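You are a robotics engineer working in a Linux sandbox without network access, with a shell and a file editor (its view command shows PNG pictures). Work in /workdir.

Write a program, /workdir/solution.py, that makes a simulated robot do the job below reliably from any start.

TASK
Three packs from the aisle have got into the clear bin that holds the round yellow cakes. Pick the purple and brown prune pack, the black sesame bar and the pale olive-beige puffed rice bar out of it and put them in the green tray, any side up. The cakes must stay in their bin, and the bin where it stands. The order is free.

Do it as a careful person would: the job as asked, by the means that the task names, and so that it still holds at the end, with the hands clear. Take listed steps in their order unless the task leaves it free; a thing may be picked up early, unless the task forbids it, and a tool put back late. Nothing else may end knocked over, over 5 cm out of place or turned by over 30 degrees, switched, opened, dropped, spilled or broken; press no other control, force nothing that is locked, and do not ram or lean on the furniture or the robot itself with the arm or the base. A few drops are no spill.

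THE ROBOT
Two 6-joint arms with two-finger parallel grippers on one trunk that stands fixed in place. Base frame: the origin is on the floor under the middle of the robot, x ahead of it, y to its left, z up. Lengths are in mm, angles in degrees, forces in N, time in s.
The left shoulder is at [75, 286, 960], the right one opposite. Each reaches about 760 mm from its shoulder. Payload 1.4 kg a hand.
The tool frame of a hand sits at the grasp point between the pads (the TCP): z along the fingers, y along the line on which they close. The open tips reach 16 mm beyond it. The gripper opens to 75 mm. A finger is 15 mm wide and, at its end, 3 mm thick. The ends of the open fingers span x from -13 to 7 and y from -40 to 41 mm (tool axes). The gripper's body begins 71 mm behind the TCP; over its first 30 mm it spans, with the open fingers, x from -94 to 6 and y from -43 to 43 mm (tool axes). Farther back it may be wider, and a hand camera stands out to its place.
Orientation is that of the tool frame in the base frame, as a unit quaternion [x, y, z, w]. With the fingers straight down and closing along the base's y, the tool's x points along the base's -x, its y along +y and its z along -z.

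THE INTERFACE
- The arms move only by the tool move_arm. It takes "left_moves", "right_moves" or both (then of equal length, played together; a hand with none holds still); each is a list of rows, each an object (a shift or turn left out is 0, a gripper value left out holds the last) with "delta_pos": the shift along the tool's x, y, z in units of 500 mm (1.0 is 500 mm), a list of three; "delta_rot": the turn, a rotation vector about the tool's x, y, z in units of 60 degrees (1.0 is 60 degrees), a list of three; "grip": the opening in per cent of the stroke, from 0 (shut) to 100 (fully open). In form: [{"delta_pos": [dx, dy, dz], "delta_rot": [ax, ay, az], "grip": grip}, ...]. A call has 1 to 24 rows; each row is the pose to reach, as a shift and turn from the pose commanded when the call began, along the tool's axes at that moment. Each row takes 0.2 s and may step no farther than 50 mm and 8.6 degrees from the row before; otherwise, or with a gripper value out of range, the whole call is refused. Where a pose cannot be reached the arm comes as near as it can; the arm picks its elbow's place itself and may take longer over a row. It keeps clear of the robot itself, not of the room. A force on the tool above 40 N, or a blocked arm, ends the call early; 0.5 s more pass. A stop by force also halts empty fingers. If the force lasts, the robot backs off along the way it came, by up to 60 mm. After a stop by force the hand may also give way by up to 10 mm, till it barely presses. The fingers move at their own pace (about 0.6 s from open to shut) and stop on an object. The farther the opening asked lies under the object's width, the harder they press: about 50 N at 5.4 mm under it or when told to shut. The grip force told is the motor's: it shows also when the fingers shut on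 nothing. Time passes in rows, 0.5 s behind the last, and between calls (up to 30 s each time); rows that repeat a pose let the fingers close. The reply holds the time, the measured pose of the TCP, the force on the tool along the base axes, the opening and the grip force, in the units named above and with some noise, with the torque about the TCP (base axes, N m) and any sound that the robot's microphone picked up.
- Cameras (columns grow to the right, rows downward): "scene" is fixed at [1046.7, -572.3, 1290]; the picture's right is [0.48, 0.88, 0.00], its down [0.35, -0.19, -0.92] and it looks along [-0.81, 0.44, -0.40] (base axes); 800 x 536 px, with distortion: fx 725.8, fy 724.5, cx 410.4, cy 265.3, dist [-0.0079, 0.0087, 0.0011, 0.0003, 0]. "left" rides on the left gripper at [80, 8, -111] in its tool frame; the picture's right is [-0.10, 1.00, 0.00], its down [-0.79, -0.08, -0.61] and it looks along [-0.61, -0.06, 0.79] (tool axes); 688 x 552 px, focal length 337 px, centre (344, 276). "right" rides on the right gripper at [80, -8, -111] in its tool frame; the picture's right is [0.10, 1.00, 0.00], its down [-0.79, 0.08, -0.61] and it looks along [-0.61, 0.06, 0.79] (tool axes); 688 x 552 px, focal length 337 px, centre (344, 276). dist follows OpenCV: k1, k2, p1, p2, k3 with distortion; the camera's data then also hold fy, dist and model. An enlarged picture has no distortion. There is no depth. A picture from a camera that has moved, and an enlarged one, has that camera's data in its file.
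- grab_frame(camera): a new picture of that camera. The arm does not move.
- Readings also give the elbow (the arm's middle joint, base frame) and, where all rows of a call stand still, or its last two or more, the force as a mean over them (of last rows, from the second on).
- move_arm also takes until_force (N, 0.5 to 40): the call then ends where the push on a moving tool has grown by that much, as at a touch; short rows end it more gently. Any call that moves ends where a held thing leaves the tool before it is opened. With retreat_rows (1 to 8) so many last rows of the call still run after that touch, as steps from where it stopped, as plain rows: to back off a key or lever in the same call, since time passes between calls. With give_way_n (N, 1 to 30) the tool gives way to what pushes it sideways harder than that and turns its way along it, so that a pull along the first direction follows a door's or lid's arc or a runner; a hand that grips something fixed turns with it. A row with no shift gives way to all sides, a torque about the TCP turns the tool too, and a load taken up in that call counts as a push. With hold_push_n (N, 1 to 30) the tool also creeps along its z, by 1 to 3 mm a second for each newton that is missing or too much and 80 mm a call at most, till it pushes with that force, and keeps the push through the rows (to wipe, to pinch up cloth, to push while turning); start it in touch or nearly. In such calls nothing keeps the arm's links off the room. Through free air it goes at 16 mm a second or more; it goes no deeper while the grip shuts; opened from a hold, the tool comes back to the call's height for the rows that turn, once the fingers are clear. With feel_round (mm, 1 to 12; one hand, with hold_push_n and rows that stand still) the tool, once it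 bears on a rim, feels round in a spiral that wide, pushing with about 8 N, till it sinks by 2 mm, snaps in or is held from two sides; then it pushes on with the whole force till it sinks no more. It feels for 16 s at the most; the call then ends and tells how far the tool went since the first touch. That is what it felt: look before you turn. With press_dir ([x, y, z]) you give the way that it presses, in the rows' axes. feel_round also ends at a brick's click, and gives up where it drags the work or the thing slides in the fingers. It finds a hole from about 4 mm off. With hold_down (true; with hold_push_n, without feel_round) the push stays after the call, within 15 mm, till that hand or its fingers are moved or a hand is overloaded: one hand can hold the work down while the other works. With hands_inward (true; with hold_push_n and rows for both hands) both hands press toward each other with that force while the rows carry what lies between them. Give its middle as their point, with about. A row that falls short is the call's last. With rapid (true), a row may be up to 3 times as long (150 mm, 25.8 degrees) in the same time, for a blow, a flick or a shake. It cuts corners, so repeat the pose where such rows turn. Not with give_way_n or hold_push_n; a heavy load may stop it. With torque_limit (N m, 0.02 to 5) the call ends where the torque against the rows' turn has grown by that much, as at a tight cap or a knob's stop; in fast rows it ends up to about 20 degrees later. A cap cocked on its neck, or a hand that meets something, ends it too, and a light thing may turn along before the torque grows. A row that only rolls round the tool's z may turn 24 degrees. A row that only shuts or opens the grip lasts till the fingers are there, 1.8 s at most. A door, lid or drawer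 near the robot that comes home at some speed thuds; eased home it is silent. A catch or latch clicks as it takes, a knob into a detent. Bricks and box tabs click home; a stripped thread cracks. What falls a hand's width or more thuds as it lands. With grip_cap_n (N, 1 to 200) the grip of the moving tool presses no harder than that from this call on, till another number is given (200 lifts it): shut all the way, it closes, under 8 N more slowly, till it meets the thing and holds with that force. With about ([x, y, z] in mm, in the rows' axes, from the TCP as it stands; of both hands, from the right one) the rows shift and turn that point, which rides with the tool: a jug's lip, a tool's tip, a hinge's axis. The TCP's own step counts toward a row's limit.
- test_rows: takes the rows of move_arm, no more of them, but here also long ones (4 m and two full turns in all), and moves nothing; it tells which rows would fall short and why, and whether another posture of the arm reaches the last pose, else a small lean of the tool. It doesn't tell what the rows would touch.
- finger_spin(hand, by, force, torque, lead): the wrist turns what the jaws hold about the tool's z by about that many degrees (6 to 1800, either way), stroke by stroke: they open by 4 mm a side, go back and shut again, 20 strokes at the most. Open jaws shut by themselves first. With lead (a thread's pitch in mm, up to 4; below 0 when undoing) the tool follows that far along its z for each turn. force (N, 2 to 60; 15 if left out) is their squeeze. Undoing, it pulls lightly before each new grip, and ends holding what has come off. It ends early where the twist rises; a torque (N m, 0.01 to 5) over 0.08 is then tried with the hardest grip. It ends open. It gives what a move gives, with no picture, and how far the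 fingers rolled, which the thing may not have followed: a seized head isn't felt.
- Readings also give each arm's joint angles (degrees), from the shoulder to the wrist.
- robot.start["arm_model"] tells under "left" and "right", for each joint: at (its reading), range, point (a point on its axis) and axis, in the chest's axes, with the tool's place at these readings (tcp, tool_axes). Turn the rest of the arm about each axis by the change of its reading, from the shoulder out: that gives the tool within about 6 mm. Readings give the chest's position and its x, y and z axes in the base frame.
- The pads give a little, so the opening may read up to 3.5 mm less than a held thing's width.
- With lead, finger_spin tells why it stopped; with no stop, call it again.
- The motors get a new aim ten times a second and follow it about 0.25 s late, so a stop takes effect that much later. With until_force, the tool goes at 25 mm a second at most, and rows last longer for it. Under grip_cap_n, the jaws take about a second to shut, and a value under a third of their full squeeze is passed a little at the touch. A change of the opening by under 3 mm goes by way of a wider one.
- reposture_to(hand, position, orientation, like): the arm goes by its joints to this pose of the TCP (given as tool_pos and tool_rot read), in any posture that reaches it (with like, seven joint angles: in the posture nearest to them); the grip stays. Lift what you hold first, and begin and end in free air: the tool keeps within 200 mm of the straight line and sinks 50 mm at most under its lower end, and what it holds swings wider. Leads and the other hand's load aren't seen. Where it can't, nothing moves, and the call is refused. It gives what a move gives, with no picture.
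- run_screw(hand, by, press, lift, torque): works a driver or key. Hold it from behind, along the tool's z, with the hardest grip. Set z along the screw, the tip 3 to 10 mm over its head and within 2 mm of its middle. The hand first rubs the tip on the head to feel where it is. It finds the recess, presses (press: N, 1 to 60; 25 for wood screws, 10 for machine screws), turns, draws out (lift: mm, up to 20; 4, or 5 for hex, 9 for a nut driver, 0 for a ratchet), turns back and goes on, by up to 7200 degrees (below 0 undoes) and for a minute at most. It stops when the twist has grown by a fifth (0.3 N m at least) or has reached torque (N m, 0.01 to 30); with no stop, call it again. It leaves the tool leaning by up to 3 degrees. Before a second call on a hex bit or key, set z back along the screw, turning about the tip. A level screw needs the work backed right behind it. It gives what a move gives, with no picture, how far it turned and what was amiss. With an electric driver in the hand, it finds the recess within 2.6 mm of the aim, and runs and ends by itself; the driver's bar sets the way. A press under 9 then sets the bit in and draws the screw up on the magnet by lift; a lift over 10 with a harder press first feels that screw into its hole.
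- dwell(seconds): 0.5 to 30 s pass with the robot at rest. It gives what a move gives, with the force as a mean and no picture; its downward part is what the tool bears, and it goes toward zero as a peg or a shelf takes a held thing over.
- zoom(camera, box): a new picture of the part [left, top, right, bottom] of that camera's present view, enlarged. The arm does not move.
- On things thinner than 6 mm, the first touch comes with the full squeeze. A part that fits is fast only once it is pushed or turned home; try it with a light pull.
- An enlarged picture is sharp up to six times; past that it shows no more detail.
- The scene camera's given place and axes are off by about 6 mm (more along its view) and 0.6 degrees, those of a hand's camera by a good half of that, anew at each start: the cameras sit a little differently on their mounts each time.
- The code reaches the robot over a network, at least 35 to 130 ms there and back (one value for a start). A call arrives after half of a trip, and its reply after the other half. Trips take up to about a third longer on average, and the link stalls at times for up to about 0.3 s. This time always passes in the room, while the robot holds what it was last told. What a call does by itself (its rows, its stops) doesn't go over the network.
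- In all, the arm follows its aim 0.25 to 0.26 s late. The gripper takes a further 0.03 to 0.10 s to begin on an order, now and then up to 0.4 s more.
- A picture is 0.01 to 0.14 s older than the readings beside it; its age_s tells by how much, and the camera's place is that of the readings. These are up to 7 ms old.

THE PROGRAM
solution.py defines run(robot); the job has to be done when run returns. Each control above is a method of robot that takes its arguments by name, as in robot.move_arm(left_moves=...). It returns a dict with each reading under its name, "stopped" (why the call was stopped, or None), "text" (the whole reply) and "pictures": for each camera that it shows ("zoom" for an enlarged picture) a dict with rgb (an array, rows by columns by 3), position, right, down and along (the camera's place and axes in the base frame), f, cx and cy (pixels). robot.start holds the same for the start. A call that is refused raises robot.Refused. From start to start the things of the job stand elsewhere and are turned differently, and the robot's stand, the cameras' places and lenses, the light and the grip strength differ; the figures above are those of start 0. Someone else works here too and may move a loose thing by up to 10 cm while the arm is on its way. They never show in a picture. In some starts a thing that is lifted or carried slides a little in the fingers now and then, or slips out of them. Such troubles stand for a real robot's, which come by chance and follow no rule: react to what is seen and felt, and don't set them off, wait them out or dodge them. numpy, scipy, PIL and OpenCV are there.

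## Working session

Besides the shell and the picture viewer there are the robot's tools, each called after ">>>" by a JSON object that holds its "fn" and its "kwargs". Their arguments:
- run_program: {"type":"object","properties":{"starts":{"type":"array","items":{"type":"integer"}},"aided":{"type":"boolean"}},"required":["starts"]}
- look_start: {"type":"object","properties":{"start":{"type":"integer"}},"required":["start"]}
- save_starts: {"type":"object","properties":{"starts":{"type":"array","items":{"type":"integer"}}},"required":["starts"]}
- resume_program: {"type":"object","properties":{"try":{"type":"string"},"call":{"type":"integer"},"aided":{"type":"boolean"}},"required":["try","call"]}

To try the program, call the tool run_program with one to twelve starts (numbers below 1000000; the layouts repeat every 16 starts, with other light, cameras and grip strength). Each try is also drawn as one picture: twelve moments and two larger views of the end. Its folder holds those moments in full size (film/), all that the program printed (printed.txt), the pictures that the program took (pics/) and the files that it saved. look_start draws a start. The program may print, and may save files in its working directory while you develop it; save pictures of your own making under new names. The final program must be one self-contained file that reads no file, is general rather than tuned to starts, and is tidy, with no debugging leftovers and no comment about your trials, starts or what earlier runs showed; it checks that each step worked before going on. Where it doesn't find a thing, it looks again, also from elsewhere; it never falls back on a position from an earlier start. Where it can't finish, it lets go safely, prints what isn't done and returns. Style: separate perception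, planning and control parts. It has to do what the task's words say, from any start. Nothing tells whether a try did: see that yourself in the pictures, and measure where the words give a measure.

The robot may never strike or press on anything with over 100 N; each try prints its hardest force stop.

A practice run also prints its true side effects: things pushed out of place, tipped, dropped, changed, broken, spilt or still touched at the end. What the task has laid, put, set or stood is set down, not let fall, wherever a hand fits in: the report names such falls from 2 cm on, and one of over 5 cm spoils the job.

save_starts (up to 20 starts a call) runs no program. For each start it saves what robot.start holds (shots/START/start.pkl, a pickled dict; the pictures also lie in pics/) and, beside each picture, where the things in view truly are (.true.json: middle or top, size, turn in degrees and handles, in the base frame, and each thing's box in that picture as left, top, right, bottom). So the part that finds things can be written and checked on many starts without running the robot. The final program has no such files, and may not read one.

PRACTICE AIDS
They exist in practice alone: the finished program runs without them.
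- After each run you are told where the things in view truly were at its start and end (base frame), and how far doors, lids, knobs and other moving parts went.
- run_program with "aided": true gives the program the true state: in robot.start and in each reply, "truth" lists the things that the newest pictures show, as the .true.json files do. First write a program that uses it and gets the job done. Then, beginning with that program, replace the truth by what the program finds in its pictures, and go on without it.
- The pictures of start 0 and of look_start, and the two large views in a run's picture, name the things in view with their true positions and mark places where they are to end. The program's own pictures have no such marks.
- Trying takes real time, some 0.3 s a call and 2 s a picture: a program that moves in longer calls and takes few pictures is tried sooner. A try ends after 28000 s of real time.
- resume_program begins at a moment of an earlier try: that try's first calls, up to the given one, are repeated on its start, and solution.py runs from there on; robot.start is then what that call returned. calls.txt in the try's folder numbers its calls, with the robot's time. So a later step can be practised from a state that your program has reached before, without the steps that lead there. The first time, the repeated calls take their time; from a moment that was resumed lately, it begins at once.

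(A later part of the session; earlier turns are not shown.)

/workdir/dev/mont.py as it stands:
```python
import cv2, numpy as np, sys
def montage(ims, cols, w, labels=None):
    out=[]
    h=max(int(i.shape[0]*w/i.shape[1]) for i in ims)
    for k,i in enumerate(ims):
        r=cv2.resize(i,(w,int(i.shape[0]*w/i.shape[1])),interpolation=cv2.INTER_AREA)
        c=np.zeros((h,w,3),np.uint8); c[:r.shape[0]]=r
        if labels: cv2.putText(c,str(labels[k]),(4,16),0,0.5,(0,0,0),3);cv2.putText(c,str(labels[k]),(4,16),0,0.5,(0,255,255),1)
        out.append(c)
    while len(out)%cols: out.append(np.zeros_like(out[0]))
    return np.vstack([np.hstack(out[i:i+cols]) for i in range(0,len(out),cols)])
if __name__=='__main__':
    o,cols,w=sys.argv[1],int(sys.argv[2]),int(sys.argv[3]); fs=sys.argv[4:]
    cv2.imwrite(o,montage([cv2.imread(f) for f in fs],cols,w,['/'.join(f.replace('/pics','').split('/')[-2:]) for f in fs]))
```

>>> {"fn": "run_program", "kwargs": {"starts": [112,113,114,115,116,117,118,119,120,121,122,123]}}

```text
start 112: the program ran to its end; ended at 311 s after 152 calls; force stops 0; side effects: none; picture: runs/023_start112/film.png
truly, at the start (base frame, mm): prune pack middle [565.0, -210.0, 815.0], turned -90.0 degrees; returns tray middle [456.0, 112.0, 815.0], turned 76.0 degrees; sesame bar middle [569.0, -106.0, 814.0], turned -90.0 degrees; puffed rice bar middle [465.0, -115.0, 818.0], turned -90.0 degrees; egg cake pack middle [460.0, -220.0, 819.0], turned 0.0 degrees; egg yolk cake bin middle [549.0, -160.0, 862.0], turned -90.0 degrees
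truly, at the end (base frame, mm): prune pack middle [449.0, 180.0, 817.0]; returns tray middle [458.0, 113.0, 815.0], turned 76.0 degrees; sesame bar middle [448.0, 66.0, 815.0]; puffed rice bar middle [442.0, 120.0, 816.0]; egg cake pack middle [460.0, -220.0, 819.0], turned 0.0 degrees; egg yolk cake bin middle [549.0, -160.0, 862.0], turned -90.0 degrees; matcha wafer pack middle [685.0, 381.0, 830.0], turned -89.0 degrees; matcha wafer pack middle [706.0, 374.0, 869.0], turned -96.0 degrees; bayberry sachet middle [690.0, -462.0, 849.0], turned 173.0 degrees; bayberry sachet middle [716.0, -351.0, 880.0], turned 61.0 degrees; matcha wafer pack middle [690.0, 275.0, 831.0], turned -89.0 degrees
truly, parts that move: top left bench drawer slides from 0 (shut) to 400 (open) mm: 0 at the start, 0 to 0 on the way, 0 at the end

start 113: the program ran to its end; ended at 312 s after 157 calls; force stops 0; side effects: none; picture: runs/023_start113/film.png
truly, at the start (base frame, mm): prune pack middle [515.0, -210.0, 815.0], turned -90.0 degrees; returns tray middle [401.0, 153.0, 815.0], turned 0.0 degrees; sesame bar middle [519.0, -106.0, 814.0], turned -90.0 degrees; puffed rice bar middle [415.0, -115.0, 818.0], turned -90.0 degrees; egg cake pack middle [410.0, -220.0, 819.0], turned 0.0 degrees; egg yolk cake bin middle [499.0, -160.0, 862.0], turned -90.0 degrees; ginger biscuit pack middle [656.0, 139.0, 878.0], turned -88.0 degrees; ginger biscuit pack middle [639.0, 34.0, 834.0], turned -91.0 degrees; ginger biscuit pack middle [641.0, 140.0, 833.0], turned -91.0 degrees; bayberry sachet middle [640.0, -462.0, 849.0], turned 173.0 degrees
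truly, at the end (base frame, mm): prune pack middle [442.0, 202.0, 815.0]; returns tray middle [405.0, 155.0, 815.0], turned -1.0 degrees; sesame bar middle [344.0, 128.0, 814.0]; puffed rice bar middle [435.0, 122.0, 816.0]; egg cake pack middle [410.0, -220.0, 819.0], turned 0.0 degrees; egg yolk cake bin middle [499.0, -160.0, 862.0], turned -90.0 degrees; matcha wafer pack middle [635.0, 381.0, 830.0], turned -89.0 degrees; matcha wafer pack middle [656.0, 374.0, 869.0], turned -96.0 degrees; bayberry sachet middle [666.0, -351.0, 880.0], turned 61.0 degrees; matcha wafer pack middle [640.0, 275.0, 831.0], turned -89.0 degrees; bayberry sachet middle [663.0, -366.0, 846.0], turned -149.0 degrees; bayberry sachet middle [689.0, -334.0, 897.0], turned -92.0 degrees; matcha wafer pack middle [671.0, 381.0, 831.0], turned -89.0 degrees; bayberry sachet middle [669.0, -348.0, 813.0], turned 68.0 degrees; matcha wafer pack middle [674.0, 274.0, 831.0], turned -89.0 degrees; bayberry sachet middle [702.0, -455.0, 888.0], turned 150.0 degrees
truly, parts that move: top middle bench drawer slides from 0 (shut) to 400 (open) mm: 0 at the start, 0 to 0 on the way, 0 at the end

start 114: the program ran to its end; ended at 361 s after 195 calls; force stops 0; side effects: none; picture: runs/023_start114/film.png
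truly, at the start (base frame, mm): prune pack middle [565.0, -210.0, 815.0], turned -90.0 degrees; returns tray middle [485.0, 160.0, 815.0], turned -94.0 degrees; sesame bar middle [569.0, -106.0, 814.0], turned -90.0 degrees; puffed rice bar middle [465.0, -115.0, 818.0], turned -90.0 degrees; egg cake pack middle [460.0, -220.0, 819.0], turned 0.0 degrees; egg yolk cake bin middle [549.0, -160.0, 862.0], turned -90.0 degrees
truly, at the end (base frame, mm): prune pack middle [449.0, 102.0, 814.0]; returns tray middle [481.0, 159.0, 815.0], turned -93.0 degrees; sesame bar middle [450.0, 196.0, 815.0]; puffed rice bar middle [532.0, 178.0, 818.0]; egg cake pack middle [460.0, -220.0, 819.0], turned 0.0 degrees; egg yolk cake bin middle [549.0, -160.0, 862.0], turned -90.0 degrees; matcha wafer pack middle [685.0, 381.0, 830.0], turned -89.0 degrees; bayberry sachet middle [690.0, -462.0, 849.0], turned 173.0 degrees; matcha wafer pack middle [706.0, 374.0, 869.0], turned -96.0 degrees; bayberry sachet middle [716.0, -351.0, 880.0], turned 61.0 degrees
truly, parts that move: top left bench drawer slides from 0 (shut) to 400 (open) mm: 0 at the start, 0 to 0 on the way, 0 at the end

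start 115: the program ran to its end; ended at 312 s after 170 calls; force stops 0; side effects: none; picture: runs/023_start115/film.png
truly, at the start (base frame, mm): prune pack middle [515.0, -160.0, 815.0], turned -90.0 degrees; returns tray middle [424.0, 196.0, 815.0], turned -70.0 degrees; sesame bar middle [519.0, -56.0, 814.0], turned -90.0 degrees; puffed rice bar middle [415.0, -65.0, 818.0], turned -90.0 degrees; egg yolk cake bin middle [499.0, -110.0, 862.0], turned -90.0 degrees; egg cake pack middle [410.0, -170.0, 819.0], turned 0.0 degrees; bayberry sachet middle [640.0, -412.0, 849.0], turned 173.0 degrees; ginger biscuit pack middle [639.0, 84.0, 834.0], turned -91.0 degrees; ginger biscuit pack middle [656.0, 189.0, 878.0], turned -88.0 degrees; ginger biscuit pack middle [641.0, 190.0, 833.0], turned -91.0 degrees; bayberry sachet middle [653.0, -417.0, 825.0], turned -91.0 degrees
truly, at the end (base frame, mm): prune pack middle [463.0, 174.0, 816.0]; returns tray middle [421.0, 191.0, 815.0], turned -70.0 degrees; sesame bar middle [409.0, 154.0, 814.0]; puffed rice bar middle [378.0, 238.0, 816.0]; egg cake pack middle [410.0, -170.0, 819.0], turned 0.0 degrees; egg yolk cake bin middle [499.0, -110.0, 862.0], turned -90.0 degrees; bayberry sachet middle [640.0, -412.0, 849.0], turned 173.0 degrees; matcha wafer pack middle [635.0, 431.0, 830.0], turned -89.0 degrees; matcha wafer pack middle [640.0, 325.0, 831.0], turned -89.0 degrees; matcha wafer pack middle [655.0, 424.0, 869.0], turned -96.0 degrees; bayberry sachet middle [667.0, -301.0, 880.0], turned 61.0 degrees; bayberry sachet middle [653.0, -417.0, 825.0], turned -91.0 degrees; bayberry sachet middle [663.0, -316.0, 846.0], turned -149.0 degrees; bayberry sachet middle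 [689.0, -284.0, 897.0], turned -92.0 degrees; matcha wafer pack middle [671.0, 431.0, 831.0], turned -89.0 degrees; matcha wafer pack middle [673.0, 324.0, 831.0], turned -89.0 degrees
truly, parts that move: top middle bench drawer slides from 0 (shut) to 400 (open) mm: 0 at the start, 0 to 0 on the way, 0 at the end; top left bench drawer slides from 0 (shut) to 400 (open) mm: 0 at the start, 0 to 0 on the way, 0 at the end
Setback: the puffed rice bar is not where it was

start 116: the program ran to its end; ended at 351 s after 173 calls; force stops 0; side effects: none; picture: runs/023_start116/film.png
truly, at the start (base frame, mm): prune pack middle [515.0, -210.0, 815.0], turned -90.0 degrees; returns tray middle [429.0, 147.0, 815.0], turned -150.0 degrees; sesame bar middle [519.0, -106.0, 814.0], turned -90.0 degrees; puffed rice bar middle [415.0, -115.0, 818.0], turned -90.0 degrees; egg cake pack middle [410.0, -220.0, 819.0], turned 0.0 degrees; egg yolk cake bin middle [499.0, -160.0, 862.0], turned -90.0 degrees; egg cake pack middle [610.0, -130.0, 819.0], turned -90.0 degrees; bayberry sachet middle [666.0, -351.0, 880.0], turned 61.0 degrees; bayberry sachet middle [689.0, -334.0, 897.0], turned -92.0 degrees; bayberry sachet middle [663.0, -366.0, 846.0], turned -149.0 degrees; ginger biscuit pack middle [639.0, 34.0, 834.0], turned -91.0 degrees; ginger biscuit pack middle [656.0, 139.0, 878.0], turned -88.0 degrees; bayberry sachet middle [669.0, -348.0, 813.0], turned 68.0 degrees; ginger biscuit pack middle [641.0, 140.0, 833.0], turned -91.0 degrees; bayberry sachet middle [640.0, -462.0, 849.0], turned 173.0 degrees; bayberry sachet middle [701.0, -349.0, 858.0], turned 82.0 degrees
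truly, at the end (base frame, mm): prune pack middle [464.0, 199.0, 814.0]; returns tray middle [431.0, 146.0, 815.0], turned -150.0 degrees; sesame bar middle [436.0, 133.0, 813.0]; puffed rice bar middle [363.0, 131.0, 817.0]; egg cake pack middle [410.0, -220.0, 819.0], turned 0.0 degrees; egg yolk cake bin middle [499.0, -160.0, 862.0], turned -90.0 degrees; matcha wafer pack middle [635.0, 381.0, 830.0], turned -89.0 degrees; matcha wafer pack middle [656.0, 374.0, 869.0], turned -96.0 degrees; bayberry sachet middle [666.0, -351.0, 880.0], turned 61.0 degrees; bayberry sachet middle [663.0, -366.0, 846.0], turned -149.0 degrees; matcha wafer pack middle [640.0, 275.0, 831.0], turned -89.0 degrees; bayberry sachet middle [689.0, -334.0, 897.0], turned -92.0 degrees; matcha wafer pack middle [671.0, 381.0, 831.0], turned -89.0 degrees; bayberry sachet middle [669.0, -348.0, 813.0], turned 68.0 degrees; matcha wafer pack middle [674.0, 274.0, 831.0], turned -89.0 degrees; bayberry sachet middle [701.0, -349.0, 858.0], turned 82.0 degrees
Setback: the puffed rice bar is not where it was

start 117: the program ran to its end; ended at 441 s after 208 calls; force stops 0; side effects: none; picture: runs/023_start117/film.png
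truly, at the start (base frame, mm): prune pack middle [515.0, -160.0, 815.0], turned -90.0 degrees; returns tray middle [437.0, 153.0, 815.0], turned -165.0 degrees; sesame bar middle [519.0, -56.0, 814.0], turned -90.0 degrees; puffed rice bar middle [415.0, -65.0, 818.0], turned -90.0 degrees; egg yolk cake bin middle [499.0, -110.0, 862.0], turned -90.0 degrees; egg cake pack middle [410.0, -170.0, 819.0], turned 0.0 degrees; bayberry sachet middle [640.0, -412.0, 849.0], turned 173.0 degrees; ginger biscuit pack middle [639.0, 84.0, 834.0], turned -91.0 degrees; ginger biscuit pack middle [656.0, 189.0, 878.0], turned -88.0 degrees; ginger biscuit pack middle [641.0, 190.0, 833.0], turned -91.0 degrees; bayberry sachet middle [653.0, -417.0, 825.0], turned -91.0 degrees
truly, at the end (base frame, mm): prune pack middle [423.0, 113.0, 814.0]; returns tray middle [444.0, 155.0, 815.0], turned -166.0 degrees; sesame bar middle [404.0, 180.0, 813.0]; puffed rice bar middle [489.0, 194.0, 817.0]; egg cake pack middle [410.0, -170.0, 819.0], turned 0.0 degrees; egg yolk cake bin middle [499.0, -110.0, 862.0], turned -90.0 degrees; bayberry sachet middle [640.0, -412.0, 849.0], turned 173.0 degrees; matcha wafer pack middle [635.0, 431.0, 830.0], turned -89.0 degrees; matcha wafer pack middle [656.0, 424.0, 869.0], turned -96.0 degrees; matcha wafer pack middle [640.0, 325.0, 831.0], turned -89.0 degrees; bayberry sachet middle [666.0, -301.0, 880.0], turned 61.0 degrees; bayberry sachet middle [653.0, -417.0, 825.0], turned -91.0 degrees; bayberry sachet middle [663.0, -316.0, 846.0], turned -149.0 degrees; bayberry sachet middle [689.0, -284.0, 897.0], turned -92.0 degrees; matcha wafer pack middle [671.0, 431.0, 831.0], turned -89.0 degrees; matcha wafer pack middle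 [674.0, 324.0, 831.0], turned -89.0 degrees
truly, parts that move: top middle bench drawer slides from 0 (shut) to 400 (open) mm: 0 at the start, 0 to 0 on the way, 0 at the end
Setback: the puffed rice bar is not where it was

start 118: the program ran to its end; ended at 387 s after 209 calls; force stops 0; side effects: none; picture: runs/023_start118/film.png
truly, at the start (base frame, mm): prune pack middle [565.0, -160.0, 815.0], turned -90.0 degrees; returns tray middle [517.0, 148.0, 815.0], turned 103.0 degrees; sesame bar middle [569.0, -56.0, 814.0], turned -90.0 degrees; puffed rice bar middle [465.0, -65.0, 818.0], turned -90.0 degrees; egg cake pack middle [460.0, -170.0, 819.0], turned 0.0 degrees; egg yolk cake bin middle [549.0, -110.0, 862.0], turned -90.0 degrees; egg cake pack middle [660.0, -80.0, 819.0], turned -90.0 degrees
truly, at the end (base frame, mm): prune pack middle [504.0, 175.0, 815.0]; returns tray middle [517.0, 138.0, 815.0], turned 104.0 degrees; sesame bar middle [579.0, 118.0, 815.0]; puffed rice bar middle [510.0, 101.0, 817.0]; egg cake pack middle [460.0, -170.0, 819.0], turned 0.0 degrees; egg yolk cake bin middle [549.0, -110.0, 862.0], turned -90.0 degrees; bayberry sachet middle [690.0, -412.0, 849.0], turned 173.0 degrees; matcha wafer pack middle [685.0, 431.0, 830.0], turned -89.0 degrees; matcha wafer pack middle [706.0, 424.0, 869.0], turned -96.0 degrees; matcha wafer pack middle [690.0, 325.0, 831.0], turned -89.0 degrees
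Setback: the puffed rice bar is not where it was

start 119: the program ran to its end; ended at 412 s after 211 calls; force stops 0; side effects: none; picture: runs/023_start119/film.png
truly, at the start (base frame, mm): prune pack middle [565.0, -210.0, 815.0], turned -90.0 degrees; returns tray middle [499.0, 125.0, 815.0], turned 126.0 degrees; sesame bar middle [569.0, -106.0, 814.0], turned -90.0 degrees; puffed rice bar middle [465.0, -115.0, 818.0], turned -90.0 degrees; egg cake pack middle [460.0, -220.0, 819.0], turned 0.0 degrees; matcha wafer pack middle [690.0, 275.0, 831.0], turned -89.0 degrees; matcha wafer pack middle [685.0, 381.0, 830.0], turned -89.0 degrees
truly, at the end (base frame, mm): prune pack middle [562.0, 124.0, 816.0]; returns tray middle [498.0, 125.0, 815.0], turned 126.0 degrees; sesame bar middle [500.0, 84.0, 815.0]; puffed rice bar middle [448.0, 156.0, 816.0]; egg cake pack middle [460.0, -220.0, 819.0], turned 0.0 degrees; egg yolk cake bin middle [549.0, -160.0, 862.0], turned -90.0 degrees; matcha wafer pack middle [685.0, 381.0, 830.0], turned -89.0 degrees; matcha wafer pack middle [706.0, 374.0, 869.0], turned -96.0 degrees; bayberry sachet middle [716.0, -351.0, 880.0], turned 61.0 degrees
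truly, parts that move: top left bench drawer slides from 0 (shut) to 400 (open) mm: 0 at the start, 0 to 0 on the way, 0 at the end
Setback: the prune pack is not where it was

start 120: the program ran to its end; ended at 312 s after 152 calls; force stops 0; side effects: none; picture: runs/023_start120/film.png
truly, at the start (base frame, mm): prune pack middle [565.0, -210.0, 815.0], turned -90.0 degrees; returns tray middle [475.0, 82.0, 815.0], turned 170.0 degrees; sesame bar middle [569.0, -106.0, 814.0], turned -90.0 degrees; puffed rice bar middle [465.0, -115.0, 818.0], turned -90.0 degrees; egg cake pack middle [460.0, -220.0, 819.0], turned 0.0 degrees; egg yolk cake bin middle [549.0, -160.0, 862.0], turned -90.0 degrees
truly, at the end (base frame, mm): prune pack middle [505.0, 118.0, 816.0]; returns tray middle [475.0, 82.0, 815.0], turned 170.0 degrees; sesame bar middle [408.0, 73.0, 815.0]; puffed rice bar middle [497.0, 42.0, 817.0]; egg cake pack middle [460.0, -220.0, 819.0], turned 0.0 degrees; egg yolk cake bin middle [549.0, -160.0, 862.0], turned -90.0 degrees; matcha wafer pack middle [685.0, 381.0, 830.0], turned -89.0 degrees; matcha wafer pack middle [706.0, 374.0, 869.0], turned -96.0 degrees; bayberry sachet middle [690.0, -462.0, 849.0], turned 173.0 degrees; bayberry sachet middle [716.0, -351.0, 880.0], turned 61.0 degrees; matcha wafer pack middle [690.0, 275.0, 831.0], turned -89.0 degrees
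truly, parts that move: top left bench drawer slides from 0 (shut) to 400 (open) mm: 0 at the start, 0 to 0 on the way, 0 at the end

start 121: the program ran to its end; ended at 294 s after 153 calls; force stops 0; side effects: none; picture: runs/023_start121/film.png
truly, at the start (base frame, mm): prune pack middle [565.0, -210.0, 815.0], turned -90.0 degrees; returns tray middle [483.0, 108.0, 815.0], turned 170.0 degrees; sesame bar middle [569.0, -106.0, 814.0], turned -90.0 degrees; puffed rice bar middle [465.0, -115.0, 818.0], turned -90.0 degrees; egg cake pack middle [460.0, -220.0, 819.0], turned 0.0 degrees; egg yolk cake bin middle [549.0, -160.0, 862.0], turned -90.0 degrees; egg cake pack middle [660.0, -130.0, 819.0], turned -90.0 degrees; bayberry sachet middle [716.0, -351.0, 880.0], turned 61.0 degrees
truly, at the end (base frame, mm): prune pack middle [529.0, 143.0, 816.0]; returns tray middle [483.0, 105.0, 815.0], turned 171.0 degrees; sesame bar middle [428.0, 97.0, 813.0]; puffed rice bar middle [502.0, 57.0, 818.0]; egg cake pack middle [460.0, -220.0, 819.0], turned 0.0 degrees; egg yolk cake bin middle [549.0, -160.0, 862.0], turned -90.0 degrees; matcha wafer pack middle [685.0, 381.0, 830.0], turned -89.0 degrees; matcha wafer pack middle [706.0, 374.0, 869.0], turned -96.0 degrees; bayberry sachet middle [716.0, -351.0, 880.0], turned 61.0 degrees; matcha wafer pack middle [690.0, 275.0, 831.0], turned -89.0 degrees
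truly, parts that move: top left bench drawer slides from 0 (shut) to 400 (open) mm: 0 at the start, 0 to 0 on the way, 0 at the end

start 122: the program ran to its end; ended at 391 s after 203 calls; force stops 0; side effects: none; picture: runs/023_start122/film.png
truly, at the start (base frame, mm): prune pack middle [565.0, -160.0, 815.0], turned -90.0 degrees; returns tray middle [470.0, 124.0, 815.0], turned 93.0 degrees; sesame bar middle [569.0, -56.0, 814.0], turned -90.0 degrees; puffed rice bar middle [465.0, -65.0, 818.0], turned -90.0 degrees; egg cake pack middle [460.0, -170.0, 819.0], turned 0.0 degrees; egg yolk cake bin middle [549.0, -110.0, 862.0], turned -90.0 degrees
truly, at the end (base frame, mm): prune pack middle [450.0, 173.0, 815.0]; returns tray middle [470.0, 123.0, 815.0], turned 92.0 degrees; sesame bar middle [425.0, 88.0, 814.0]; puffed rice bar middle [521.0, 88.0, 817.0]; egg cake pack middle [460.0, -170.0, 819.0], turned 0.0 degrees; egg yolk cake bin middle [549.0, -110.0, 862.0], turned -90.0 degrees; bayberry sachet middle [690.0, -412.0, 849.0], turned 173.0 degrees; matcha wafer pack middle [685.0, 431.0, 830.0], turned -89.0 degrees; matcha wafer pack middle [690.0, 325.0, 831.0], turned -89.0 degrees; matcha wafer pack middle [706.0, 424.0, 869.0], turned -96.0 degrees
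truly, parts that move: top left bench drawer slides from 0 (shut) to 400 (open) mm: 0 at the start, 0 to 0 on the way, 0 at the end

start 123: the program ran to its end; ended at 402 s after 214 calls; force stops 0; side effects: none; picture: runs/023_start123/film.png
truly, at the start (base frame, mm): prune pack middle [515.0, -160.0, 815.0], turned -90.0 degrees; returns tray middle [435.0, 196.0, 815.0], turned 119.0 degrees; sesame bar middle [519.0, -56.0, 814.0], turned -90.0 degrees; puffed rice bar middle [415.0, -65.0, 818.0], turned -90.0 degrees; egg yolk cake bin middle [499.0, -110.0, 862.0], turned -90.0 degrees; egg cake pack middle [410.0, -170.0, 819.0], turned 0.0 degrees; bayberry sachet middle [640.0, -412.0, 849.0], turned 173.0 degrees; ginger biscuit pack middle [639.0, 84.0, 834.0], turned -91.0 degrees; ginger biscuit pack middle [656.0, 189.0, 878.0], turned -88.0 degrees; ginger biscuit pack middle [641.0, 190.0, 833.0], turned -91.0 degrees; bayberry sachet middle [653.0, -417.0, 825.0], turned -91.0 degrees; egg cake pack middle [610.0, -80.0, 819.0], turned -90.0 degrees
truly, at the end (base frame, mm): prune pack middle [390.0, 207.0, 815.0]; returns tray middle [434.0, 198.0, 815.0], turned 118.0 degrees; sesame bar middle [457.0, 243.0, 815.0]; puffed rice bar middle [440.0, 137.0, 815.0]; egg cake pack middle [410.0, -170.0, 819.0], turned 0.0 degrees; egg yolk cake bin middle [499.0, -110.0, 862.0], turned -90.0 degrees; bayberry sachet middle [640.0, -412.0, 849.0], turned 173.0 degrees; matcha wafer pack middle [635.0, 431.0, 830.0], turned -89.0 degrees; matcha wafer pack middle [655.0, 424.0, 869.0], turned -96.0 degrees; matcha wafer pack middle [640.0, 325.0, 831.0], turned -89.0 degrees; bayberry sachet middle [667.0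, -301.0, 880.0], turned 61.0 degrees; bayberry sachet middle [653.0, -417.0, 825.0], turned -91.0 degrees; bayberry sachet middle [663.0, -316.0, 846.0], turned -149.0 degrees; bayberry sachet middle [689.0, -284.0, 897.0], turned -92.0 degrees; matcha wafer pack middle [671.0, 431.0, 831.0], turned -89.0 degrees; matcha wafer pack middle [673.0, 324.0, 831.0], turned -89.0 degrees
truly, parts that move: top middle bench drawer slides from 0 (shut) to 400 (open) mm: 0 at the start, 0 to 0 on the way, 0 at the end
Setback: the prune pack is not where it was
```

```bash
cd /workdir && md5sum solution.py runs/023_start123/solution.py && grep -cE "open\(|pickle|imread|imwrite|truth" solution.py; python3 dev/mont.py pics/ends23.jpg 6 240 $(for d in runs/023_*; do ls $d/pics/*.png | tail -2; done)
```

```text
8a058ed6c6abeac1a317f8dbac3165ae  solution.py
8a058ed6c6abeac1a317f8dbac3165ae  runs/023_start123/solution.py
0
```

View /workdir/pics/ends23.jpg

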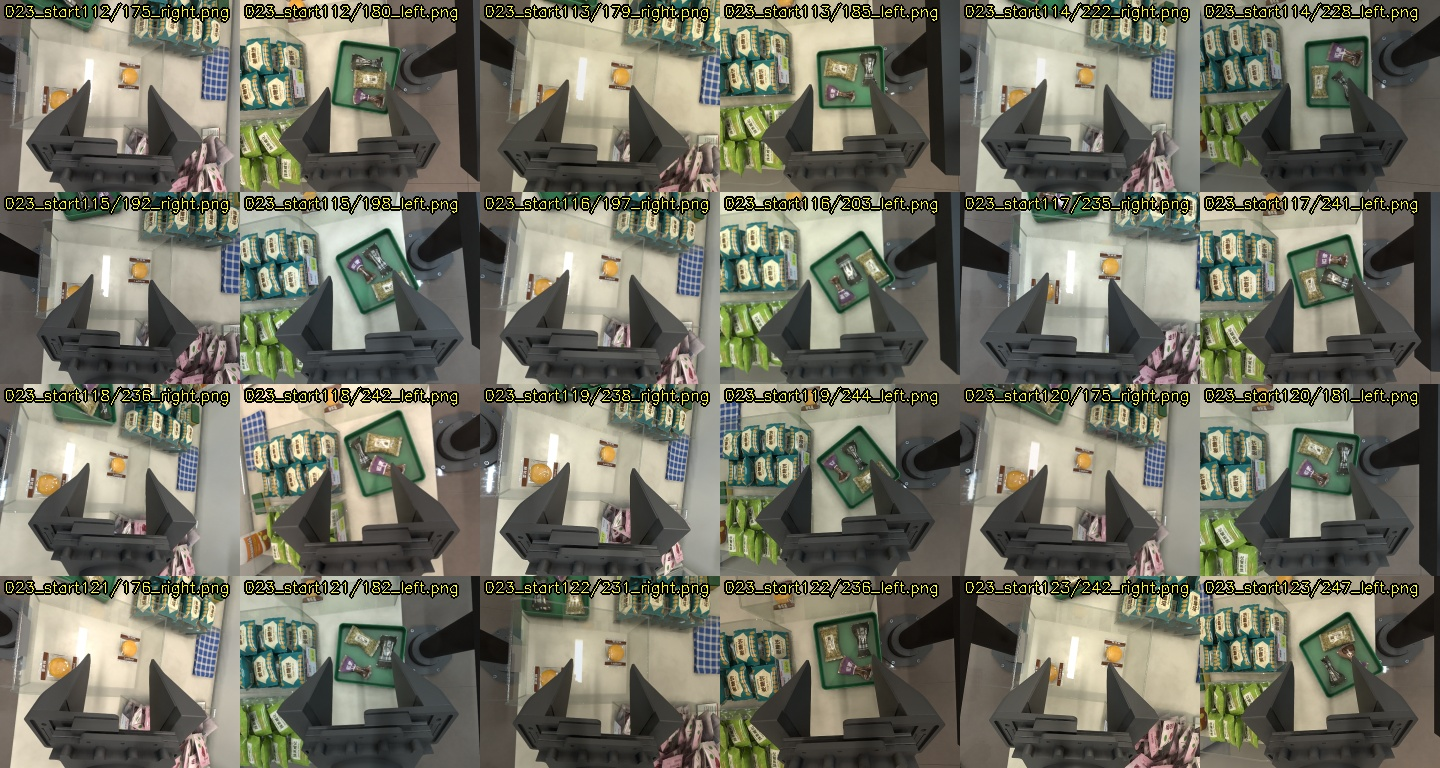

